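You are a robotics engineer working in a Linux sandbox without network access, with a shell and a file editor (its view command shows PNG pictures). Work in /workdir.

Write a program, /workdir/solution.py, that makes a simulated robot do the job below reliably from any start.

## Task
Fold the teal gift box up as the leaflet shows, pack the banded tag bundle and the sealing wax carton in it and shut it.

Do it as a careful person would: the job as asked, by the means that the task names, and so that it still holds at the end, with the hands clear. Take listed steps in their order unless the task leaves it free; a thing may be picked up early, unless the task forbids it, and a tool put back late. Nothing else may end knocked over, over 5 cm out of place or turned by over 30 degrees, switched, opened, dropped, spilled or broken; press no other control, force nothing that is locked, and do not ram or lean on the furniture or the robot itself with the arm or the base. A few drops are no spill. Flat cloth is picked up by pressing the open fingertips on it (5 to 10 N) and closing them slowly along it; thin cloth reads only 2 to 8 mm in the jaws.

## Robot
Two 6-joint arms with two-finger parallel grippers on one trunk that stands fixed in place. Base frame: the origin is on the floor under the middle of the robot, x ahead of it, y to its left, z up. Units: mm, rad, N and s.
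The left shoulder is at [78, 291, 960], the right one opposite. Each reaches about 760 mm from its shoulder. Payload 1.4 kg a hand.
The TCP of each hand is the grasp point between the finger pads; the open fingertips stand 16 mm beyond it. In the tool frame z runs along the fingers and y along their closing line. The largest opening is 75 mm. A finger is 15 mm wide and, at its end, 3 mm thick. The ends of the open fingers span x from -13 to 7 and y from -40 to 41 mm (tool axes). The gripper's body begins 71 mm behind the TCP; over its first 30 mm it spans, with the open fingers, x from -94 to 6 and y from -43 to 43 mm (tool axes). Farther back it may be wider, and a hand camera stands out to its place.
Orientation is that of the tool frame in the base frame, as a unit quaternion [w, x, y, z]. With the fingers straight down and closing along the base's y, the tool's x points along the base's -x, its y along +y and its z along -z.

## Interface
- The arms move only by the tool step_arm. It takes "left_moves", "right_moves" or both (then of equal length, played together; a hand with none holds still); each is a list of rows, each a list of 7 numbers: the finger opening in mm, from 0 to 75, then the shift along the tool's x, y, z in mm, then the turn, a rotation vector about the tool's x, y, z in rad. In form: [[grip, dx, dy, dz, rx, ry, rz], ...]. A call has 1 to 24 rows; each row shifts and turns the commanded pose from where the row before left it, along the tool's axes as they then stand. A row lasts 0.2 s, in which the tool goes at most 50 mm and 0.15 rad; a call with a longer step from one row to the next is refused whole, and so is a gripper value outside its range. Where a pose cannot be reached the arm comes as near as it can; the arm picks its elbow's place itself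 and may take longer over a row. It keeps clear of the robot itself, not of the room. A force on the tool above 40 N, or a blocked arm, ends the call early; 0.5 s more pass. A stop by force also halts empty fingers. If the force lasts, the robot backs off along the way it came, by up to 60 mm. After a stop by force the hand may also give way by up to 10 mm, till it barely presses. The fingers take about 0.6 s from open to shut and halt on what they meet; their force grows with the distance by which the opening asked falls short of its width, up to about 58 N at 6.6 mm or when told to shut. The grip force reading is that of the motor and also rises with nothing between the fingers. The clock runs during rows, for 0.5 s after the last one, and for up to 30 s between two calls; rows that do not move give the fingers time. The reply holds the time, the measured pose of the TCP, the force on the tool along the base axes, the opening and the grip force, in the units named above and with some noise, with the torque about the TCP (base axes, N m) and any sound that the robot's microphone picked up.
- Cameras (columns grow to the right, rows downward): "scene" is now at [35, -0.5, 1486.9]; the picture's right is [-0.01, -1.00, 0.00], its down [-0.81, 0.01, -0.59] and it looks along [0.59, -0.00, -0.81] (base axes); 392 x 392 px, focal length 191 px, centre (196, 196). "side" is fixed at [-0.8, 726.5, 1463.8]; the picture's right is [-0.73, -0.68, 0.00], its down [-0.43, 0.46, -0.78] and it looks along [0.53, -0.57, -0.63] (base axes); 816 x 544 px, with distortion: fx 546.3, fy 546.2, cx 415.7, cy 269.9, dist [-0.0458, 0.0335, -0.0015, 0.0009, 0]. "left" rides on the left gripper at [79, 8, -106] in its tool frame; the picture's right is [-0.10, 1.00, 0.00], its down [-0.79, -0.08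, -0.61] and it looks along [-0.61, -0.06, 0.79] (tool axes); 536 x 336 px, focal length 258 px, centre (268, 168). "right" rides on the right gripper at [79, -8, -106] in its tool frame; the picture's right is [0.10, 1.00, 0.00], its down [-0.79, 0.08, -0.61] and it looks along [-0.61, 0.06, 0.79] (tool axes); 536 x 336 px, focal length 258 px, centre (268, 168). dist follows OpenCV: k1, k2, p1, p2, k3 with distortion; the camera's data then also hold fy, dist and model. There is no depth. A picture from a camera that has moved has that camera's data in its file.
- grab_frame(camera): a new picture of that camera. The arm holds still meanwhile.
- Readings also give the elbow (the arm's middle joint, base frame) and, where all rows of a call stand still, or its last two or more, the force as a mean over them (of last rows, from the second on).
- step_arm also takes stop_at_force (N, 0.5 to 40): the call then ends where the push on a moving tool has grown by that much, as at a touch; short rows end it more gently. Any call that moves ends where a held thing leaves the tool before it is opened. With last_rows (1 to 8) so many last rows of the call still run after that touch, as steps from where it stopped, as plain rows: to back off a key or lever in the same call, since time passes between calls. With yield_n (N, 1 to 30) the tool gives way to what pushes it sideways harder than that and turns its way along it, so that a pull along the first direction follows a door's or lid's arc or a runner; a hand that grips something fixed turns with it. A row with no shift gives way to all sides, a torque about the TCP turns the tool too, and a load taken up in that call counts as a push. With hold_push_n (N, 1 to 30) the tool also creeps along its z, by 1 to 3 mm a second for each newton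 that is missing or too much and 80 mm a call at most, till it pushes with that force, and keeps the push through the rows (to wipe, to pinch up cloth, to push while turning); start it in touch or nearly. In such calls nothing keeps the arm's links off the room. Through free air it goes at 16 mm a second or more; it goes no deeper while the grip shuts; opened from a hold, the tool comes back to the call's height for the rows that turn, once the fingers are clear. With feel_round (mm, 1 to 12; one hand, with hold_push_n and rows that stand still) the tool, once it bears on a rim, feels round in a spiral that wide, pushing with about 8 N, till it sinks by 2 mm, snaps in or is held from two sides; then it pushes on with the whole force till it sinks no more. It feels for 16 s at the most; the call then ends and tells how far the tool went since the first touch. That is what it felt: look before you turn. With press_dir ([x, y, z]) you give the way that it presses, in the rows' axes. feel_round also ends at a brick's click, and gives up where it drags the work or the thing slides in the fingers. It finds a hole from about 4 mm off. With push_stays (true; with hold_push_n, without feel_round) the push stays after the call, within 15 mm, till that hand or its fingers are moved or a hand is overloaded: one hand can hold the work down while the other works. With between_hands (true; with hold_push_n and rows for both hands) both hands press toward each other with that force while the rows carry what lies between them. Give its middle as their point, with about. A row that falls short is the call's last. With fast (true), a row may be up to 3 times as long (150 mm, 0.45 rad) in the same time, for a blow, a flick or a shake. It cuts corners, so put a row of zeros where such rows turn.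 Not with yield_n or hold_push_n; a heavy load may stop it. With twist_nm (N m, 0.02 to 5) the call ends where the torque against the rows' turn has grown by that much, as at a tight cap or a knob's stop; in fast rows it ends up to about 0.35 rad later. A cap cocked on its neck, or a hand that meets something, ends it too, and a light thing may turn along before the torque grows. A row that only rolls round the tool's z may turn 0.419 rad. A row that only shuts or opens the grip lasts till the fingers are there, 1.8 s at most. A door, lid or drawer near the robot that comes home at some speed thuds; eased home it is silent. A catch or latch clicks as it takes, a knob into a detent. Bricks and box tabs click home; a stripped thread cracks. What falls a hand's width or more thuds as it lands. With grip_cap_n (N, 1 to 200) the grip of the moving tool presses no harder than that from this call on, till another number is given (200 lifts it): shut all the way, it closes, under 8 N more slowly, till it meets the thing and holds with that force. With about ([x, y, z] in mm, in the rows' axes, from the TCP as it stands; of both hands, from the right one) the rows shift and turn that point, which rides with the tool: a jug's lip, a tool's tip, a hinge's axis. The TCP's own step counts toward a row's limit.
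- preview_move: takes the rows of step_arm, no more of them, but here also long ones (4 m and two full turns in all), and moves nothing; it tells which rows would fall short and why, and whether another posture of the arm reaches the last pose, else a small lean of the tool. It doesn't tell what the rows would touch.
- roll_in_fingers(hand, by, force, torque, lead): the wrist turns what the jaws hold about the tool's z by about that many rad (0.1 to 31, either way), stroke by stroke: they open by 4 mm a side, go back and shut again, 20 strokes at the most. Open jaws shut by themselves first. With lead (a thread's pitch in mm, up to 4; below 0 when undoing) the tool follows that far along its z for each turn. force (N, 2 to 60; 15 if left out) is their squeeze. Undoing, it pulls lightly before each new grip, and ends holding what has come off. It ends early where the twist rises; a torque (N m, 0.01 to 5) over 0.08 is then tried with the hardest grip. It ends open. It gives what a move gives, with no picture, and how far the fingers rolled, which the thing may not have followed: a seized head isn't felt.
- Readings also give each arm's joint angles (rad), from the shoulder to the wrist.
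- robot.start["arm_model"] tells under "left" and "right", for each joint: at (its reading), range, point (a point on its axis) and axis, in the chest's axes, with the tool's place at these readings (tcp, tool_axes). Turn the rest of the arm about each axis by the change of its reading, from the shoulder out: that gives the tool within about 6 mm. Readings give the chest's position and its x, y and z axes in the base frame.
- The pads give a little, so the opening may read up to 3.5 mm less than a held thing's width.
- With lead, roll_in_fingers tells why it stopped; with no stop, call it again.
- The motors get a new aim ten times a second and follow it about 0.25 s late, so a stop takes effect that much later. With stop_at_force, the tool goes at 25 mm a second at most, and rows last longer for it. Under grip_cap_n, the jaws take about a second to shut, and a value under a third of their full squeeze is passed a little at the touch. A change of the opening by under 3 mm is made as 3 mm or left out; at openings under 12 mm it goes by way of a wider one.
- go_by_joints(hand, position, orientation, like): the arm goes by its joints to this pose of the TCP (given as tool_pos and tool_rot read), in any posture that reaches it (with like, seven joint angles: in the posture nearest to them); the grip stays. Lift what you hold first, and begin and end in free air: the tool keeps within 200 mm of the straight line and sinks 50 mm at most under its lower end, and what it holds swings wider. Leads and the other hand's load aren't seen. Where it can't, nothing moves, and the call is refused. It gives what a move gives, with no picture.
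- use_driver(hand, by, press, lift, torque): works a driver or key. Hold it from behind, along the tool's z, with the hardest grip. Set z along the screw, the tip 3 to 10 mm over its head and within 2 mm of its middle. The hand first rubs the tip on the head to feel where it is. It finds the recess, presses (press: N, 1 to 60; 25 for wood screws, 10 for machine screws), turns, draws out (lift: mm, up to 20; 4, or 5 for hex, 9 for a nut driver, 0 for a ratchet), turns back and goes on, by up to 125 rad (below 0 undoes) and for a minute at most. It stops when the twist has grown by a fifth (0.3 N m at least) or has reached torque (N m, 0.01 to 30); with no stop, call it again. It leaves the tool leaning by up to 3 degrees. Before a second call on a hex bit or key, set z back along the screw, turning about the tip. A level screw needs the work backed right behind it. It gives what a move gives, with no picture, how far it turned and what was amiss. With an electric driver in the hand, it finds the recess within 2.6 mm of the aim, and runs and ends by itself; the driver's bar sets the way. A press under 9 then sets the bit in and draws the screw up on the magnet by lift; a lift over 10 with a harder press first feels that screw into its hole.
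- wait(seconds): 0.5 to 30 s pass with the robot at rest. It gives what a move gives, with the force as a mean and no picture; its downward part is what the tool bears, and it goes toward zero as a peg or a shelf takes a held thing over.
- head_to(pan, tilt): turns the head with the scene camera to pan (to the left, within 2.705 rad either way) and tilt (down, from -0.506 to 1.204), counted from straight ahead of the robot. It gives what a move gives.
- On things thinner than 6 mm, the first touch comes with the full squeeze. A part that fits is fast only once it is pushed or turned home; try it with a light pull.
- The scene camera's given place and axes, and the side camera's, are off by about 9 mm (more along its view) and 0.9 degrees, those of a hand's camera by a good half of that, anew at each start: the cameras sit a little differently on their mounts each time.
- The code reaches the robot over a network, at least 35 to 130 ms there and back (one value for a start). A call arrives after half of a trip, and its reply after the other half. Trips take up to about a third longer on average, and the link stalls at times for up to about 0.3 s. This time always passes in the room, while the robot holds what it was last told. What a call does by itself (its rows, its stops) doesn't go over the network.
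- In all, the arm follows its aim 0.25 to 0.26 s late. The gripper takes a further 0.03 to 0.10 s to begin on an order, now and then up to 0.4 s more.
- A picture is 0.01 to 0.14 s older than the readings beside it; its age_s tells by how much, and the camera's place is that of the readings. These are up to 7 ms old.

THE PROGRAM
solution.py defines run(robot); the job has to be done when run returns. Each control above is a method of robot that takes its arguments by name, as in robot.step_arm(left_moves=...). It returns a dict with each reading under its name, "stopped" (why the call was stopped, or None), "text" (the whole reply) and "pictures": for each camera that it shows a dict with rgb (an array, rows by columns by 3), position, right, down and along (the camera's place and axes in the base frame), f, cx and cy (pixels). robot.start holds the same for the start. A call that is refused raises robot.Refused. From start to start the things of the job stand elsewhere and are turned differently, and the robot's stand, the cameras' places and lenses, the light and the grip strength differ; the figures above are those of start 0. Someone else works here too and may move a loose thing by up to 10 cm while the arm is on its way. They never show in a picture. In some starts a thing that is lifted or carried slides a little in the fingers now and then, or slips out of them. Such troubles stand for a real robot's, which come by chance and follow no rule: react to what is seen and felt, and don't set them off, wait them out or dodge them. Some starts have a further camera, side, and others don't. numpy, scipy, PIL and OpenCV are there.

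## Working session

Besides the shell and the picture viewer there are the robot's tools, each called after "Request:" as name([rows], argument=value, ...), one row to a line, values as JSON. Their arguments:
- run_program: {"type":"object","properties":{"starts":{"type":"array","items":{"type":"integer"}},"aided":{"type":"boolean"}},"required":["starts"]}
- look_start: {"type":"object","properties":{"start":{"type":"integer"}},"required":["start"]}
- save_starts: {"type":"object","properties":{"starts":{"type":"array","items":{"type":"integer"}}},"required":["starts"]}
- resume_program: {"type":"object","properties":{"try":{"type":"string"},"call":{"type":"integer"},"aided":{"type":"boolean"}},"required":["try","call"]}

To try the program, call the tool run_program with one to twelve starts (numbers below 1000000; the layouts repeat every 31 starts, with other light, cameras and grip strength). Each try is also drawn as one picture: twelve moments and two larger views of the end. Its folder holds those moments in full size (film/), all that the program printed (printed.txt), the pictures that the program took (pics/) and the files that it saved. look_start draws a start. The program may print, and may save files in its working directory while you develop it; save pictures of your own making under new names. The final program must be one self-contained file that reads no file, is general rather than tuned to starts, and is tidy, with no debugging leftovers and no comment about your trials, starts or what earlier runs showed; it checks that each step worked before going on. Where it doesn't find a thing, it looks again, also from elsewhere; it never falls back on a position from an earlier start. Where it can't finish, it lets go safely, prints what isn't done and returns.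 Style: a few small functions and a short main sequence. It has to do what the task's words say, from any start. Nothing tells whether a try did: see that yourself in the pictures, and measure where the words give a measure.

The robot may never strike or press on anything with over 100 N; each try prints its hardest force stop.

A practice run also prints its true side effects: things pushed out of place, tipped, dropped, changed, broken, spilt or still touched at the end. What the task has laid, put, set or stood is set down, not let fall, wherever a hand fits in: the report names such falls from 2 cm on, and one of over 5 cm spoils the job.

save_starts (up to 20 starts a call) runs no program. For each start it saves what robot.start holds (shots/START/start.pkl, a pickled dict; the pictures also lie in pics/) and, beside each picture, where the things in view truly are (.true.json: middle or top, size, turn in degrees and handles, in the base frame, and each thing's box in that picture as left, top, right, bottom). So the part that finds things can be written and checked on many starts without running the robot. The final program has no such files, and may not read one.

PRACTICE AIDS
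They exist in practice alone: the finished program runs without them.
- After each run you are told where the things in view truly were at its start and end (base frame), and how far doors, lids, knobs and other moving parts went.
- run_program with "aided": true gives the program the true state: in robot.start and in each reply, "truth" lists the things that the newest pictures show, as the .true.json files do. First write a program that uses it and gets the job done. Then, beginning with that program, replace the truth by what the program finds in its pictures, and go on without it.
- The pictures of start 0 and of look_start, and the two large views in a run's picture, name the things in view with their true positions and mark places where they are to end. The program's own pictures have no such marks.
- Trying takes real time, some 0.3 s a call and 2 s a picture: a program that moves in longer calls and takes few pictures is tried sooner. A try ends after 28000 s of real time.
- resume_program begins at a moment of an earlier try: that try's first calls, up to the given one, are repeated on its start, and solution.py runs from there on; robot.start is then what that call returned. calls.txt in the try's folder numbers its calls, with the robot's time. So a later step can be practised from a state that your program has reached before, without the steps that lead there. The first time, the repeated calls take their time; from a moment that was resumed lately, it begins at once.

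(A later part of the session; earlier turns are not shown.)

```bash
cd /workdir; cat src/f_plan.py
```

```text
# ---------------------------------------------------------------- choosing how to do a thing

PITCHES, FLIPS = (range(-30, 31, 10), .002), ((0, 1), 0)
BULK = 26           # so many of a hand's balls belong to its body and camera


class Move:
    """The ways in which a hand could do one thing, perhaps while the other makes the move `holder`.

    build(**option) gives the aims, stage by stage, from 'above' to 'free'. Each choice is a pair: its values
    and their cost per unit. The fingers may meet the panels in `touches`; `folds` tells for some stages which
    creases stand otherwise by their end. A way's score is the arm's room to its limits (rad) less the costs.
    """

    def __init__(self, rig, hand, build, touches=(), folds=(), holder=None, **choices):
        self.rig, self.hand, self.build, self.holder = rig, hand, build, holder
        self.options = [dict(zip(choices, values)) for values in product(*[values for values, _ in choices.values()])]
        built = [build(**option) for option in self.options]
        self.tools, self.points, self.pushes, balls = (
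            np.array([[get(aims[-1]) for aims in stages.values()] for stages in built])
            for get in (Aim.tool, lambda aim: aim.point, lambda aim: aim.push, lambda aim: aim.balls(True)))
        clear = (balls[:, :, :BULK, 2] - balls[:, :, :BULK, 3]).min((1, 2))
        for k, stage in enumerate(built[0]):
            frames = panel_frames({**rig.belief.angles(), **dict(folds).get(stage, {})})
            clear = np.min([clear, box_gap(balls[:, k, :BULK], frames) - 4, box_gap(balls[:, k, BULK:], frames, touches)], 0)
        self.costs = .012 * np.maximum(6 - clear, 0) + [sum(norm(option[key]) * choices[key][1] for key in option) for option in self.options]

    def asked(self, boxes):
        """The joint angles at the end of each stage, and those to ask for there."""
        q = self.rig.belief.joints(self.hand, boxes @ self.tools)
        return q, pushing(self.hand, q, self.points, turned(boxes, self.pushes))

    def scores(self, places):
        """For each place of the box, the score of each option."""
        hand, boxes = self.hand, flat_pose(*places.T)[:, None, None]
        (q, asked), tools = self.asked(boxes), boxes @ self.tools
        tips = turned(tools, self.points) + tools[..., :3, 3]
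        inside = np.minimum(*map(self.rig.table.inside, (tips, tips - turned(tools, self.points * (0, 2, 0)))))
        borne = np.where(self.pushes[..., 2] < -7, inside / 200 + .01, 1)
        room = np.min([joint_room(q), joint_room(asked), borne], 0).min(-1)
        far = np.maximum(norm((tips - SHOULDER[hand])[..., :2], axis=-1).max(-1) - 420, 0)
        costs = self.costs + .0002 * far + .004 * abs(q[..., 0, :] - self.rig.arms[hand].q).max(-1)
        hopeful = (room > -.05) & (costs < .3)
        room[hopeful] = np.minimum(room[hopeful], .05 + body_room(hand, arm_balls(hand, asked[hopeful], 75)).min(-1) / 200)
        return np.minimum(room, .14) - 4 * np.maximum(.04 - room, 0) - costs

    def spaces(self, place, numbers, stages=slice(None)):
        """The balls that the arm fills in the course of some options."""
        asked = self.asked(flat_pose(*place))[1][numbers][:, stages]
        return arm_balls(self.hand, asked, 60)[:, :, 7:].reshape(len(numbers), -1, 4).astype(np.float32)

    def ways(self, places, tries=3):
        """For each place the best score, the option that has it, and the holder's option that keeps clear of that."""
        if not self.holder:
            return [(own.max(), own.argmax(), None) for own in self.scores(places)]
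        found = []
        for place, own, other in zip(places, self.scores(places), self.holder.scores(places)):
            mine, theirs = np.argsort(-own)[:tries], np.argsort(-other)[:60]
            near = np.maximum(APART + 12 - gap(self.spaces(place, mine)[:, None], self.holder.spaces(place, theirs, [0, -2])), 0)
            both = .8 * np.minimum.outer(own[mine], other[theirs]) + .2 * np.maximum.outer(own[mine], other[theirs]) - .004 * near
            i, k = divmod(both.argmax(), len(theirs))
            found.append((both.max(), mine[i], theirs[k]))
        return found

    def fitness(self, places):
        return vec(*[way[0] for way in self.ways(places)])

    def choose(self):
        self.score, own, other = self.ways(self.rig.belief.place[None], 10)[0]
        self.settle_on(own)
        if self.holder:
            self.holder.settle_on(other)

    def settle_on(self, number):
        self.number, self.option, self.space = number, self.options[number], self.spaces(self.rig.belief.place, [number])[0]

    def rebuild(self):
        self.aims = self.build(**self.option)

    def do(self, *stages, brace=0, meanwhile='hold', **options):
        """Runs some stages. The holder meets that share of their sideways push, and may go through a stage of its own."""
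        ways = {self.hand: [aim for stage in stages for aim in self.aims[stage]]}
        if brace:
            holds = self.holder.aims[meanwhile][-(meanwhile == 'hold'):]
            ways[self.holder.hand] = [hold.but(push=hold.push - brace * aim.push * (1, 1, 0))
                                      for aim, hold in zip(ways[self.hand], holds + holds[-1:] * len(ways[self.hand]))]
        return self.rig.go(ways, **options)

    def insist(self, stage, most, brace=0):
        """Runs a stage aim by aim, pushing harder or softer, by `most` N at most, as the hand lags or leads; gives the last change."""
        aims, more = self.aims[stage], 0
        for aim in aims + aims[-1:] * 3:
            way = aim.push / (norm(aim.push) + 1e-6)
            self.aims['last'] = still(aim.but(push=aim.push + more * way), 1 + (aim is aims[-1]))
            self.do('last', brace=brace)
            slid = self.rig.off_aim(self.holder.hand, self.holder.aims['hold'][-1]) - self.holder.landed
            lag = (slid - self.rig.off_aim(self.hand, aim)) @ way
            if aim is aims[-1] and (abs(lag) < 2.5 or abs(more) >= most):
                break
            more = np.clip(more + np.clip(.16 * lag, -2.5, 2.5), -most, most)
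        return more * way

    def come(self):
        """Brings the hand above its work; tells whether it had far to go."""
        self.rebuild()
        rig, above = self.rig, self.aims['above'][0]
        far = rig.arms[self.hand].lost or abs(rig.belief.joints(self.hand, rig.belief.box() @ above.tool()) - rig.arms[self.hand].q).max() > .3
        if far:
            rig.travel(self.hand, above)
        return far

    def take_hold(self):
        if 'grip' in self.aims:
            self.do('above', 'down', grip_cap_n=200)
            self.do('grip', grip_cap_n=32)
            if not 1 < self.rig.arms[self.hand].width + 3.5 < 14:
                self.let_go()
                return False
            return self.do('hold')
        return self.do('above', 'down', 'hold')

    def let_go(self):
        return self.do('free', grip_cap_n=200) or self.do('free')

    def lag(self, stage):
        """How far the hand is from the end of a stage."""
        return norm(self.rig.off_aim(self.hand, self.aims[stage][-1]))

    def begin(self, choose=True):
        """Brings the hand above its work and the holder into touch, and makes the aims from a fresh look."""
        holder = self.holder
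        for _ in range(4):
            if choose:
                self.choose()
            if gap(self.rig.commanded_balls(OTHER[self.hand]), self.space) < APART + 4:
                self.rig.park(OTHER[self.hand])
            if self.come() or holder:
                self.do('above', grip_cap_n=200)
                if not sight(self.rig, self.hand, 2, 1):
                    continue
            if holder:
                holder.come()
                if not (holder.take_hold() and sight(self.rig, self.hand, 2, 1)):
                    continue
                holder.landed = self.rig.off_aim(holder.hand, holder.aims['hold'][-1])
            return self.rebuild()
        raise Trouble('the hands do not get to the box')


def across(origin, heading, along, pitch, flip):
    """A maker of aims for jaws that close along x, which runs from `origin` toward `heading`.

    `tilt` swings the fingertips toward +x. `finger` is -1 or 1 for the tip on that side, 0 for the middle.
    """
    frame, s, corner = flat_pose(*origin, heading, 0), -1 if flip else 1, 7.5 * abs(sin(pitch))

    def at(x, z, tilt, width, finger=0, push=(0, 0), pace=40, grip=None):
        return Aim((x - corner * sin(tilt), along, z + corner * cos(tilt)), hand_axes(180 * flip, tilt, 0, pitch * s), width,
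                   (0, finger * s * width / 2, TIP), (push[0], 0, push[1]), pace, grip).seen_from(frame)
    return at


def stroke(at, *lines):
    """Aims for the lower one of two leaning fingers, three from each line to the next.

    A line holds the fingertip's place (ahead and up), the hand's tilt, its opening, and its push ahead and down.
    """
    return [at(x, z, tilt, width, -1, (ahead, -down), grip=width * (width > 14))
            for a, b in zip(lines, lines[1:]) for x, z, tilt, width, ahead, down in np.linspace(a, b, 4)[1:]]


def touching(frames, name, spot, axes, width=0, point=FINGERTIPS, drop=0):
    """The aim at which a finger just touches a panel's outer face near a spot, and the way out from there."""
    back = np.maximum(-frames[name][:3, 2], (-1, -1, 1e-6))
    back /= norm(back)
    place = apply(frames[name], (*spot, 0))
    place[2] = max(place[2] - drop, 5)
    aim = Aim(place + 50 * back, axes, width, point)
    balls, out = aim.balls()[hand_balls(round(width))[:, 1] * point[1] >= 0], 50.
    for _ in range(25):
        free = panel_gap(balls, frames, name)
        if free < .2 or out < -15:
            break
        out, balls = out - free, balls - free * np.r_[back, 0]
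    return aim.but(place=place + out * back), back


def bearing(rig, hand, u, v):
    """The heading from a shoulder to a spot, in the box's frame."""
    x, y, _ = apply(inv(rig.belief.box()), SHOULDER[hand])
    return np.degrees(np.arctan2(v - y, u - x))


def press_move(rig, hand, spots, force, folds=()):
    """Shut fingers press on one of the spots, which are given best first."""
    def build(spot, roll, lean, toward):
        aim = Aim((*spots[spot], 4), hand_axes(heading + 90 + roll, lean, heading + toward), 0, push=(0, 0, -force))
        return dict(above=[aim.eased(0, 0, 72)], down=landing(aim)[:3], hold=landing(aim)[3:], free=[aim.eased(0, 0, 1), aim.eased(0, 0, 72)])
    heading = bearing(rig, hand, *spots[0])
    return Move(rig, hand, build, ('base',) if abs(spots[0][1]) < 80 else ('base', 'back', 'lid'), dict.fromkeys(('down', 'hold'), dict(folds)),
                spot=(range(len(spots)), .002), roll=((-80, -40, 0, 40, 80), 0), lean=((5, 20, 35, 48), .0006), toward=((-35, 0, 35), 0))


def pinch_move(rig, hand, force, alongs, tilts=(), sides=(1, -1)):
    """The jaws take a side wall and press it down. With tilts for the hand to choose from, they set it upright."""
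    def build(side, along, pitch, flip, tilt):
        at, angle = across((94 * side, 0), 90 - 90 * side, along * side, pitch, flip), rig.belief.angles()[SIDES[side]]
        x, tilt = 25 * cos(angle), tilt if tilts else (angle - 90) / 2
        shut, loose = at(0 if tilts else x, 25, tilt, 3, grip=0), at(x + .25 * max(tilt, 0), 25, tilt, 40, pace=25)
        return dict(above=[loose.shifted(0, 0, 50)], down=[loose], grip=still(shut, 6), hold=[shut.but(push=(0, 0, -force))],
                    free=[shut, loose, loose, loose.eased(0, 0, 50)])
    return Move(rig, hand, build, tuple(SIDES.values()), side=(sides, 0), along=alongs, pitch=PITCHES, flip=FLIPS,
                tilt=(tilts or (0,), .004))


# ---------------------------------------------------------------- moving the box to where the arms reach

SIDES = {1: 'far', -1: 'near'}


def standing(rig):
    return [side for side, name in SIDES.items() if rig.belief.angles()[name] > 60]


def table_room(rig, places):
    """By how much (mm) the box would have more room at each place than it needs from other things and the table's edge."""
    frames, boxes = panel_frames(rig.belief.angles()), flat_pose(*places.T)
    shadow = [apply(frames[name], raised(rim[::4])) for name, rim in RIMS.items()]
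    if rig.belief.angles()['front'] < 75:
        shadow.append(raised([(u, -190) for u in (-60, 0, 60)] + [(150, v) for v in (-130, -65, 0, 65, 130)]))
    inside = rig.table.inside(apply(boxes, raised([(-94, -87), (-94, 87), (0, 220)]))) + (15, 15, -35)
    return np.minimum(rig.table.room(apply(boxes, np.vstack(shadow))).min(1) - 12, inside.min(1))


def make_room(rig, needs, wishes=list, enough=.08):
    """Moves the box if the needed moves are hard where it lies, to where they, and the wished ones, are easier. Tells whether it did."""
    here = rig.belief.place.copy()
    room = table_room(rig, here[None])[0]
    if room > -6 and min(move.fitness(here[None])[0] for move in needs) > enough:
        return False
    shifts = product(range(-120, 121, 30), range(-200, 201, 40), range(-54, 55, 18) if standing(rig) else (0,))
    shifts = np.array(sorted(shifts, key=norm))
    fits = [table_room(rig, here + t * shifts) > min(room - 2, 0) * (t < 1) for t in (.33, .67, 1)]
    shifts = shifts[np.all(fits, 0) | ~shifts.any(1)]
    effort = abs(shifts) @ (.00005, .00005, .00015)
    effort[0] = .01 * max(-room - 6, 0) - .015
    promise = np.min([move.scores(here + shifts).max(1) for move in needs], 0) - effort
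    best = np.unique(np.r_[0, np.argsort(-promise)[:30]])
    places = here + shifts[best]
    value = np.min([move.fitness(places) for move in needs], 0) - effort[best]
    for move in wishes():
        value += .2 * np.clip(move.fitness(places), -.05, .1)
    movers = ([pinch_move(rig, hand, 0, ((0, -35, 35), .0003), sides=standing(rig)) for hand in HANDS] if standing(rig) else
              [press_move(rig, LEFT, [(0, 40), (-40, 40), (40, 40)], 7.5)])
    carried = np.hstack([mover.scores(places) for mover in movers])
    carried = np.minimum(carried, carried[0])
    value[1:] += np.minimum(carried[1:].max(1), 0)
    if value.argmax():
        which, number = divmod(carried[value.argmax()].argmax(), len(movers[0].options))
        movers[which].settle_on(number)
        rig.park(OTHER[movers[which].hand])
        for _ in range(3):
            shift_box(rig, movers[which], places[value.argmax()])
            if norm((rig.belief.place - places[value.argmax()])[:2]) < 22:
                break
    return value.argmax() > 0


def shift_box(rig, mover, goal):
    """Slides the box over the table, by a side wall or under a pressing finger."""
    belief, hand = rig.belief, mover.hand
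    mover.begin(choose=False)
    if not mover.take_hold():
        return
    start, hold, before = belief.place.copy(), mover.aims['hold'][-1], rig.tool(hand)
    held = hold.place + rig.off_aim(hand, hold)
    toward = np.r_[(goal - start)[:2], 0] / norm((goal - start)[:2] + 1e-6)
    carried = 1 if 'grip' in mover.aims else .69        # card under a pressing finger lags behind
    goal = start + (goal - start) / carried * (1, 1, 'grip' in mover.aims)
    drag = -.6 * hold.push[2] * toward
    way = [hold.seen_from(flat_pose(*(start + t * (goal - start)))) for t in (.05, .25, .5, .75, 1)]
    rig.go({hand: [aim.but(push=aim.push + drag, pace=18) for aim in way] + way[-1:]}, pose())
    D = rig.tool(hand) @ inv(before)
    belief.place[2] += np.degrees(np.arctan2(D[1, 0] - D[0, 1], D[0, 0] + D[1, 1])) * ('grip' in mover.aims)
    belief.place[:2] += carried * (apply(rig.tool(hand), hold.point) - apply(belief.box(), held))[:2]
    mover.let_go()
    if 'grip' in mover.aims:
        belief.expect(SIDES[mover.option['side']], 80, 3)
    sight(rig, hand, 8 / carried, 4 / carried)
```

```bash
cd /workdir; cat src/d_move.py; cat dev/p4.py dev/p2.py dev/devrig.py
```

```text
# ---------------------------------------------------------------- moving

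APART = 45          # mm that the arms keep between them


class Aim:
    """A point of the tool at a place, with the tool's axes, its opening and the force it pushes with.

    `pace` is in mm a row. `grip` is the opening to ask for where the jaws are to press on something.
    """

    def __init__(self, place, axes, opening, point=FINGERTIPS, push=(0, 0, 0), pace=40, grip=None):
        self.place, self.axes, self.opening, self.grip = vec(*place), axes, opening, grip
        self.point, self.push, self.pace = vec(*point), vec(*push), pace

    def tool(self):
        return pose(self.place - self.axes @ self.point, self.axes)

    def order(self):
        return self.opening if self.grip is None else self.grip

    def balls(self, coarse=False):
        return moved(self.tool(), hand_balls(round(self.opening), coarse))

    def but(self, **changes):
        return Aim(**{**vars(self), **changes})

    def shifted(self, *by):
        return self.but(place=self.place + by)

    def eased(self, *by):
        """The same without a push, and perhaps shifted."""
        return self.but(place=self.place + (by or 0), push=(0, 0, 0), pace=30)

    def seen_from(self, frame):
        return self.but(place=apply(frame, self.place), axes=frame[:3, :3] @ self.axes, push=frame[:3, :3] @ self.push)


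def still(aim, rows):
    """Keeps an aim up for some rows, stirring a little against the joints' friction."""
    return [aim.shifted(0, 0, .3 * (i % 2)) for i in range(rows)]


def landing(aim):
    """Comes down on a spot without a push, which would lead the soft arm astray in the air, and presses only then."""
    touch = aim.eased(0, 0, -3).but(pace=5)
    return [aim.eased(0, 0, 9), touch, touch.shifted(0, 0, -.3), aim.but(push=aim.push * min(1, 5 / norm(aim.push))), aim]


class Arm:
    """Turns wanted joint angles into rows, allowing for the joints' friction and give."""

    def __init__(self, hand):
        self.hand, self.slack, self.bias = hand, np.zeros(6), np.zeros(6)

    def read(self, reply):
        w, *axis = vec(*reply[self.hand + '_tool_rot'])
        turn = 2 * np.arctan2(norm(axis), w) * vec(*axis) / max(norm(axis), 1e-9)
        self.measured = pose(reply[self.hand + '_tool_pos'], rot(turn))
        self.q, self.width = backward(self.hand, self.measured), reply[self.hand + '_gripper_width']

    def start_afresh(self, lost=True):
        """After a stop the robot's commanded pose is known only roughly, till the next rest in free air."""
        self.wanted, self.command, self.push, self.lost = self.q, self.measured, np.zeros(3), lost

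    def bearable(self, q, point, push):
        """As much of a push as the arm can keep up between calls without counting as blocked."""
        lead = forward(self.hand, pushing(self.hand, q, point, push)) - forward(self.hand, q)
        return push * min(1, 82 / max(norm(lead[:3, 3]), 1))

    def command_for(self, q, point, push):
        self.slack = np.clip(self.slack + (q - self.wanted) / .002, -1, 1)
        self.wanted, self.push = q, push
        return forward(self.hand, pushing(self.hand, q, point, push) + STICTION * self.slack + self.bias)

    def rows_needed(self, command, speed):
        D = inv(self.command) @ command
        return int(max(norm(D[:3, 3]) / 49, norm(rotvec(D[:3, :3])) / .148) / speed) + 1

    def rows_to(self, command, count):
        rows = []
        for left in range(count, 0, -1):
            D = inv(self.command) @ command
            row = np.r_[np.round(D[:3, 3] / left, 1), np.round(rotvec(D[:3, :3]) / left, 3)]
            self.command = self.command @ nudge(row)
            rows.append([float(self.opening), *map(float, row)])
        return rows


class Rig:
    """The robot, with what is known of it and of the box."""

    def __init__(self, robot):
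        self.robot, self.arms, self.heard, self.table = robot, {h: Arm(h) for h in HANDS}, '', None
        pictures = robot.start['pictures']
        self.take(robot.start)
        for arm in self.arms.values():
            arm.start_afresh(False)
            arm.opening = 75
        self.given_mounts = {h: inv(self.arms[h].measured) @ camera_pose(pictures[h]) for h in HANDS}
        self.belief = Belief({h: find_mount(pictures[h], h) for h in HANDS})

    def take(self, reply):
        self.reply = reply
        for arm in self.arms.values():
            arm.read(reply)

    def tool(self, hand):
        return self.belief.tool(hand, self.arms[hand].q)

    def aimed(self, hand):
        return self.belief.tool(hand, self.arms[hand].wanted)

    def send(self, rows, options):
        """Runs rows; tells whether all were done."""
        total = len(next(iter(rows.values())))
        for i in range(0, total, 24):
            self.take(self.robot.step_arm(**{h + '_moves': r[i:i + 24] for h, r in rows.items()}, **options))
            self.heard += str(self.reply.get('heard') or '')
            short = [h for h in rows if self.reply['stopped'] or any(key.startswith(h + ' hand') for key in self.reply)]
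            if short:
                for h in short if i + 24 >= total else rows:
                    self.arms[h].start_afresh()
                return False
        return True

    def play(self, path, **options):
        """Runs a list of {hand: (joints, opening, point, push)}; tells whether all of it was done."""
        rows = {h: [] for h in path[0]}
        for i, moment in enumerate(path):
            pause, commands = i == len(path) - 1 or max(map(len, rows.values())) > 20, {}
            for h, (q, opening, point, push) in moment.items():
                arm = self.arms[h]
                arm.opening = np.clip(opening, 0, 75)
                commands[h] = arm.command_for(q, point, arm.bearable(q, point, push) if pause else push)
            count = max(self.arms[h].rows_needed(commands[h], 2 if options.get('fast') else 1) for h in rows)
            rows = {h: rows[h] + self.arms[h].rows_to(commands[h], count) for h in rows}
            if pause:
                if not self.send(rows, options):
                    return False
                rows = {h: [] for h in rows}
        return True

    def go(self, ways, frame=None, **options):
        """Takes each hand straight through its list of aims, both in step. Aims are in the box's frame unless another is given."""
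        frame = self.belief.box() if frame is None else frame
        now, path = {h: (self.aimed(h), self.arms[h].push) for h in ways}, []
        for aims in zip(*ways.values()):
            legs, count = {}, 1
            for h, aim in zip(ways, aims):
                aim, (T, push) = aim.seen_from(frame), now[h]
                start, turn = apply(T, aim.point), rotvec(aim.axes @ T[:3, :3].T)
                count = max(count, norm(aim.place - start) / aim.pace, norm(aim.tool()[:3, 3] - T[:3, 3]) / 40,
                            norm(turn) / min(.12, aim.pace / 250), norm(aim.push - push) / 6)
                legs[h], now[h] = (aim, start, T[:3, :3], turn, push), (aim.tool(), aim.push)
            for t in np.linspace(0, 1, int(np.ceil(count - 1e-3)) + 1)[1:]:
                path.append({h: (self.belief.joints(h, aim.but(place=start + t * (aim.place - start), axes=rot(t * turn) @ R).tool()),
                                 aim.order(), aim.point, push + t * (aim.push - push))
                             for h, (aim, start, R, turn, push) in legs.items()})
        return self.play(path, **options)

    def outer_share(self, hand, aim):
        """What share of a downward push is borne by the finger that does not hold the aim's point."""
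        across = turned(self.tool(hand), -2 * aim.point * (0, 1, 0)) / 1000
        force, torque = (vec(*self.reply[hand + key]) for key in ('_wrist_force', '_wrist_torque'))
        full = np.cross(across, (0, 0, max(force[2], 10)))
        return .5 + torque @ full / (full @ full)

    def off_aim(self, hand, aim):
        """By how much the hand's point lies beyond an aim, in the box's frame."""
        return apply(inv(self.belief.box()) @ self.tool(hand), aim.point) - aim.place

    def touched(self, hand, height):
        """Takes in that a fingertip rests on something so high above the table."""
        arm = self.arms[hand]
        corners = [(x, side * (arm.width / 2 + thick), TIP) for x in (-8, 7) for side in (-1, 1) for thick in (0, 3)]

        def lowest(x):
            return apply(self.belief.tool(hand, arm.q, x), corners)[:, 2].min() - TABLE
        if abs(lowest(self.belief.x) - height) < 12:
            self.belief.learn(lowest, height, 1)

    def settle(self, hand):
        """Learns from a rest in free air by how much the arm misses its aim."""
        arm = self.arms[hand]
        if arm.lost or abs(arm.wanted - arm.q).max() > .025:
            arm.wanted, arm.command, arm.lost = arm.q, arm.measured @ inv(forward(hand, arm.wanted)) @ arm.command, False
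        arm.bias = np.clip(arm.bias + .5 * (arm.wanted - arm.q), -.012, .012)

    def reachable_above(self, hand, T, height):
        """Joint angles with the fingertips above those of T, leant outward as far as the wrist needs."""
        tips = apply(T, FINGERTIPS)
        tips[2] = max(tips[2], TABLE + height)
        out = tips - SHOULDER[hand]
        heading, best = np.degrees(np.arctan2(out[1], out[0])), None
        for lean in (*range(0, 61, 5), *range(-5, -31, -5)):
            q = self.belief.joints(hand, Aim(tips, leaning(lean, heading) @ T[:3, :3], 0).tool())
            if best is None or joint_room(q) > joint_room(best):
                best = q
            if joint_room(q) > .06:
                break
        return best

    def between(self, hand, start, goal):
        """Joint angles from one posture to another, never lower than the line between both ends."""
        ends = [apply(forward(hand, q), FINGERTIPS) for q in (start, goal)]
        way = []
        for t in np.linspace(0, 1, int(max(abs(goal - start).max() / .2, norm(ends[1] - ends[0]) / 50)) + 2)[1:]:
            q = start + t * (goal - start)
            T = forward(hand, q)
            sunk = (1 - t) * ends[0][2] + t * ends[1][2] - apply(T, FINGERTIPS)[2]
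            higher = backward(hand, pose((0, 0, sunk)) @ T)
            way.append(higher if sunk > 1 and joint_room(higher) > .02 else q)
        return way

    def commanded_balls(self, hand):
        arm = self.arms[hand]
        return arm_balls(hand, backward(hand, arm.command), arm.opening)

    def route(self, hand, goal, opening):
        """A way to those joint angles that keeps clear of the robot, the other arm and the box."""
        start, other = self.arms[hand].wanted, self.commanded_balls(OTHER[hand])
        frames, to_box, best = panel_frames(self.belief.angles()), inv(self.belief.box()), (-np.inf, None)

        def room(q):
            balls, own = arm_balls(hand, q, opening), moved(to_box @ self.belief.tool(hand, q), hand_balls(round(opening), True))
            return min(body_room(hand, balls), gap(balls, other) - APART, box_gap(own, frames) - 8)

        def aside(q, swing, up):
            return self.reachable_above(hand, pose((0, 0, up)) @ self.belief.tool(hand, q - vec(swing, 0, 0, 0, 0, 0)), 0)

        enough = min(room(start), room(goal), 0) - 1
        for swing, up in ((0, 0), (.25, 0), (0, 80), (.5, 40), (.25, 150), (.8, 100), (.5, 220)):
            stops = [start, aside(start, swing, up), aside(goal, swing, up), goal] if swing or up else [start, goal]
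            way = [q for a, b in zip(stops, stops[1:]) for q in self.between(hand, a, b)]
            least = min(map(room, way))
            if least > best[0] and min(map(joint_room, way)) > -.02:
                best = (least, way)
            if best[0] > enough:
                break
        return best[1] or [goal]

    def rise(self, hand, height):
        """Lifts a hand straight up if its fingertips are lower than that."""
        if apply(self.aimed(hand), FINGERTIPS)[2] < TABLE + height - 3:
            T = self.belief.tool(hand, self.reachable_above(hand, self.aimed(hand), height))
            self.go({hand: [Aim(apply(T, FINGERTIPS), T[:3, :3], self.arms[hand].opening)]}, pose())

    def travel(self, hand, aim, height=80, frame=None, gently=False):
        """Takes a hand over the top of the box to rest above an aim."""
        frame = self.belief.box() if frame is None else frame
        goal = self.reachable_above(hand, frame @ aim.tool(), height)
        self.belief.new_posture(hand)
        for _ in range(3):
            self.rise(hand, min(height, 80))
            way = self.route(hand, goal, aim.opening)
            if self.play([{hand: (q, aim.order(), FINGERTIPS, np.zeros(3))} for q in way + way[-1:]], fast=not gently):
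                return self.settle(hand)
            self.rise(hand, 130)
        raise Trouble(f'the {hand} arm cannot get through')

    def park(self, *hands):
        for h in hands:
            out = 50 if h == LEFT else -35
            aim = Aim(SHOULDER[h] + (290 * cos(out), 290 * sin(out), -20), hand_axes(90 + out, 20, out), 75)
            if norm(self.aimed(h)[:3, 3] - aim.tool()[:3, 3]) > 30:
                self.travel(h, aim, 190, pose())

    def picture(self, camera):
        picture = dict(self.robot.grab_frame(camera=camera)['pictures'][camera], name=camera)
        if camera in HANDS:
            picture['joints'] = backward(camera, camera_pose(picture) @ inv(self.given_mounts[camera]))
        picture['arms'] = {h: (arm.q, arm.width) for h, arm in self.arms.items()}
        return self.prepared(picture)

    def prepared(self, picture):
        """Adds to a picture how teal each pixel is, with nan where the robot's own arms may be."""
        hidden, to_camera = np.zeros(picture['rgb'].shape[:2], np.uint8), inv(self.belief.camera(picture))
        for h, (q, width) in picture['arms'].items():
            balls = moved(to_camera @ self.belief.tool(h, q) @ inv(forward(h, q)), arm_balls(h, q, width, False))
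            for ball in balls[balls[:, 2] > 50 + balls[:, 3]]:
                radius = (ball[3] + (1.5 if h == picture['name'] else 8)) * picture['f'] * norm(ball[:3]) / ball[2] ** 2
                cv2.circle(hidden, tuple(int(v) for v in project(picture, ball[:3])), int(radius) + 1, 1, -1)
        if picture['name'] in HANDS:
            hidden[int(project(picture, apply(inv(self.belief.mounts[picture['name']]), (8, 0, -63)))[1]):] = 1
        else:
            platform = apply(to_camera, [(x, y, 860) for x, y in ((160, 416), (160, -416), (0, -416), (0, 416))])
            cv2.fillConvexPoly(hidden, project(picture, platform).astype(np.int32), 1)
        picture['teal'], picture['blue'] = tealness(picture['rgb'])
        picture['teal'][hidden > 0] = np.nan
        return picture

    def look(self, camera, picture=None):
        """Updates the belief from one picture; tells whether the box was seen as believed."""
        return self.belief.see(picture or self.picture(camera), min(apply(self.tool(h), FINGERTIPS)[2] for h in HANDS) > TABLE + 45)
LIMIT=330
ORDER=[1,3,6,7,8,10,11,14,21,23,25,27]
if START in ORDER: ON_STRIP,PLATEAU,WRENCH=list(product((2,4.5),(14,22),(16,22,30)))[ORDER.index(START)]
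def note(g): log('VARIANT',ON_STRIP,PLATEAU,WRENCH)
def hoist(g):
    global front_moves
    front_moves=lambda g:[]
    hoist_front(g)
def plan(): return [note,survey,fold_top,hoist]
LIMIT=1150
STATES={9:'/workdir/runs/051_start9/state402.pkl'}
def relock(g): expect_all(g,LOCKED,1); g.belief.fixed=tuple(LOCKED)
def plan(): return [relock,shut_box] if STATE else [survey,fold_sides,fold_front,fold_lid,pack_box,shut_box]

import os, pickle, time, traceback
def fmt(v,n=0): return '['+' '.join(f'{x:.{n}f}' for x in v)+']'
SHORT={'left side':'near','right side':'far','front wall':'front','wall top':'top','inner wall':'inner','back wall':'back','lid':'lid','lid flap':'flap',
 'left front ear':'near front ear','right front ear':'far front ear','left back ear':'near back ear','right back ear':'far back ear','left lid wing':'near wing','right lid wing':'far wing'}
ABB={n:(''.join(w[0] for w in n.split()) if ' ' in n else n) for n in CREASES}
START=int(os.getcwd().split('start')[-1].split('_')[0]) if 'start' in os.getcwd() else -1
LINES=[]
def log(*a): LINES.append(' '.join(map(str,a))); open('log.txt','a').write(LINES[-1]+'\n')
def draw(belief,c,k=1):
    im=cv2.resize(c['rgb'][...,::-1],None,fx=k,fy=k,interpolation=cv2.INTER_CUBIC); T=inv(belief.camera(c))@belief.box()
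    for n,F in panel_frames(belief.angles()).items():
        Q=apply(T@F,raised(PANELS[n][3]))
        for a,b in zip(Q,np.roll(Q,1,0)):
            if min(a[2],b[2])>10: cv2.line(im,*[tuple(int(v) for v in np.clip(((project(c,x)+.5)*k-.5)*16,-1e6,1e6)) for x in(a,b)],(0,0,255),1,cv2.LINE_AA,4)
    return im
class Spy:
    def __init__(s,robot): s.r=robot; s.n=0; s.truth={}; s.start=robot.start; s.Refused=robot.Refused; s.log=[]; s.fresh=set(); s.t=0; s.note(robot.start); s.shown={}
    def note(s,r):
        s.fresh=set()
        for t in r.get('truth') or []: n=t['name'].replace('teal gift box ',''); s.truth[SHORT.get(n,n)]=t; s.fresh.add(SHORT.get(n,n))
        s.t=r.get('time',s.t)
    def __getattr__(s,name):
        def call(**kw):
            if s.t>LIMIT: raise TimeoutError
            r=getattr(s.r,name)(**kw); s.n+=1; s.note(r)
            s.log.append((s.n,name,kw,{k:v for k,v in r.items() if k not in('pictures','text','truth')},s.angles()))
            for k,v in r.items():
                if (k in('stopped','heard') or k.startswith(('left hand','right hand'))) and v: log(f'   !{s.n} {k[:22]}: {str(v)[:80]}')
            return r
        return call
    def angles(s): return {n:t['now'] for n,t in s.truth.items() if 'now' in t}
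    def place(s): t=s.truth['teal gift box']; return vec(*t['centre'][:2],t['yaw'])
    def changes(s):
        new={n:a for n,a in s.angles().items() if abs(a-s.shown.get(n,0))>1.5}; s.shown.update(new); out=[f'{ABB[n]}={a:.0f}' for n,a in new.items()]
        for n,t in s.truth.items():
            if 'centre' in t and 'now' not in t and 'yaw' in t and n not in CREASES:
                p=vec(*t['centre'],t['yaw'])
                if n not in s.shown: s.shown[n]=p
                elif (abs(p-s.shown[n])>(3,3,30 if 'box' in n else 3,1.5)).any(): s.shown[n]=p; out.append(n.split()[-1]+fmt(p[[0,1,3]] if 'box' in n else p))
        return ' '.join(out)
def say(g,*a): log(g.robot.n,f'{g.robot.t:.0f}s',*a,g.robot.changes())
def wrap(owner,name):
    def deco(f):
        old=owner[name] if isinstance(owner,dict) else getattr(owner,name); new=lambda *a,**k: f(old,*a,**k)
        owner.__setitem__(name,new) if isinstance(owner,dict) else setattr(owner,name,new)
    return deco
def mark(g,name=''):
    d=dict(rig={k:v for k,v in vars(g).items() if k not in('robot','arms','belief','table')},n=g.robot.n,truth=g.robot.truth,arms={h:vars(a) for h,a in g.arms.items()},belief=vars(g.belief),table=g.table and vars(g.table))
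    pickle.dump(d,open(f'state{g.robot.n}.pkl','wb')); say(g,'MARK',name)
def revive(robot,state):
    d=pickle.load(open(state,'rb')); g=Rig.__new__(Rig); g.__dict__.update(d['rig']); g.robot=robot; robot.n=d['n']; robot.truth={**d['truth'],**robot.truth}
    g.arms={h:Arm(h) for h in HANDS}; g.belief=Belief(d['belief']['mounts']); g.belief.__dict__.update(d['belief']); g.table=Table.__new__(Table); g.table.__dict__.update(d['table'])
    for h in HANDS: g.arms[h].__dict__.update(d['arms'][h])
    return g
FITS=[]; SNAP=True; LIMIT=900
def snap(g,name):
    cam='side' if 'side' in g.robot.start['pictures'] else 'scene'
    p=g.robot.grab_frame(camera=cam)['pictures'][cam]
    if 'rgb' not in p or 'position' not in p: return
    c=apply(inv(camera_pose(p)),apply(g.belief.box(),(0,20,30))); x,y=project(p,c); k=p['f']/c[2]; s=420/(460*k)
    cv2.imwrite(f'd{g.robot.n:03d}_{name}.jpg',cv2.warpAffine(p['rgb'][...,::-1],np.array([[s,0,210-s*x],[0,s,170-s*y]]),(420,320),flags=cv2.INTER_CUBIC))
@wrap(Fit,'solve')
def _(old,s):
    r=old(s); FITS.append(s.agreement(r[0])); return r
@wrap(Fit,'surprises')
def _(old,s,z,*a):
    r=old(s,z,*a)
    if r: log('   SURPRISE',{ABB[k]:v for k,v in r.items()})
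    return r
@wrap(Rig,'look')
def _(old,g,camera,picture=None):
    picture=picture or g.picture(camera); b=g.belief
    pickle.dump(dict(picture={k:v for k,v in picture.items() if k not in('teal','blue')},belief=vars(b),truth=g.robot.truth,fresh=g.robot.fresh),open(f'look{g.robot.n:03d}.pkl','wb'))
    tip=lambda: apply(inv(b.box())@g.tool(camera),FINGERTIPS) if camera in HANDS else b.place.copy()
    before=tip(); ok=old(g,camera,picture); t=g.robot.angles(); a=b.angles()
    wrong=' '.join(f'{ABB[n]}:{a[n]:.0f}/{t[n]:.0f}' for n in t if abs(a[n]-t[n])>4 and n in g.robot.fresh)
    e=b.place-g.robot.place() if 'teal gift box' in g.robot.fresh else np.zeros(3)
    say(g,f'look {camera[0]} {FITS[-1][0]:.0f}/{FITS[-1][1]}{"" if ok else " BAD"} d{fmt(tip()-before)}',('E'+fmt(e))*int((abs(e)>(5,5,2)).any()),wrong and 'W '+wrong,'|')
    cv2.imwrite(f'fit{g.robot.n:03d}.jpg',draw(b,picture)); return ok
@wrap(Move,'do')
def _(old,m,*stages,**kw):
    r=old(m,*stages,**kw); g=m.rig; h=m.hand
    if SNAP and stages[-1] not in('above','free','grip','land','level','last','near','out',0,2,4) and m.build.__qualname__[:5] not in('press','pinch','fold_'): snap(g,h[0]+'_'+str(stages[-1]))
    if stages[-1] not in('above','free') or len(stages)>1:
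        held=m.holder and hasattr(m.holder,'landed') and kw.get('brace')
        say(g,' ',h[0],'+'.join(map(str,stages)),f'e{fmt(g.off_aim(h,m.aims[stages[-1]][-1]))} g{g.arms[h].width:.0f}/{g.reply[h+"_gripper_force"]:.0f}',
            f'o{g.outer_share(h,m.aims["level"][0]):.2f}' if stages[-1] in('land','level') and 'level' in m.aims else f'F{norm(m.aims["last"][-1].push):.1f}' if stages[-1]=='last' else '',
            'h'+fmt(g.off_aim(m.holder.hand,m.holder.aims['hold'][-1])-m.holder.landed) if held else '')
    return r
@wrap(Move,'settle_on')
def _(old,m,n):
    old(m,n); log('  >',m.build.__qualname__.split('.')[0],m.hand[0],*[f'{k[:2]}{v}' for k,v in m.option.items()],f's{m.scores(m.rig.belief.place[None])[0,n]:.2f} c{m.costs[n]:.2f} pair{getattr(m,"score",0):.2f}')
@wrap(globals(),'shift_box')
def _(old,g,mover,goal):
    say(g,'SHIFT',fmt(g.belief.place),'->',fmt(goal)); old(g,mover,goal)
@wrap(Item,'locate')
def _(old,s,g,picture,middle,reach,*a):
    r=old(s,g,picture,middle,reach,*a)
    if reach[2]<90:
        t=g.robot.truth.get(s.name); say(g,'locate',s.name.split()[-1],picture['name'][0],f'{r[0]:.2f}',fmt(r[1]),t and 'true'+fmt([*t['centre'],t['yaw']]))
        pickle.dump(dict(picture={k:v for k,v in picture.items() if k not in('teal','blue')},belief=vars(g.belief),truth=g.robot.truth,args=(s.name,middle,reach,*a)),open(f'item{g.robot.n:03d}.pkl','wb'))
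    return r
@wrap(Rig,'play')
def _(old,g,path,**kw):
    for h in path[0]:
        m=min(joint_room(p[h][0]) for p in path)
        if m<-.005: log('   UNREACHABLE',h,round(m,2),fmt(min((p[h][0] for p in path),key=joint_room),2))
    return old(g,path,**kw)
for _n in ('survey','fold','fold_top','hoist_front','fold_ears','raise_front','roll_over','lock_front','pack','lift_lid','lower_lid','shut'):
    @wrap(globals(),_n)
    def _(old,g,*a,_n=_n,**k):
        log('==',_n,*[x for x in a if isinstance(x,str)]); r=old(g,*a,**k); mark(g,_n); return r
STATE=None; STATES={}
def plan(): return [survey,fold_sides,fold_front,fold_lid,pack_box,shut_box]
def run(robot):
    global STATE
    STATE=STATE or (robot.start['time']>1 and STATES[START]); t=time.time(); robot=Spy(robot); g=revive(robot,STATE) if STATE else Rig(robot)
    try:
        for step in plan():
            try: step(g)
            except Trouble as e: say(g,'TROUBLE',e); print('TROUBLE',e); withdraw(g); break
        else: withdraw(g)
    except Exception: log(traceback.format_exc()); print(LINES[-1][-300:])
    finally: pickle.dump(robot.log,open('log.pkl','wb')); print('real',round(time.time()-t),'sim',round(robot.t))
```

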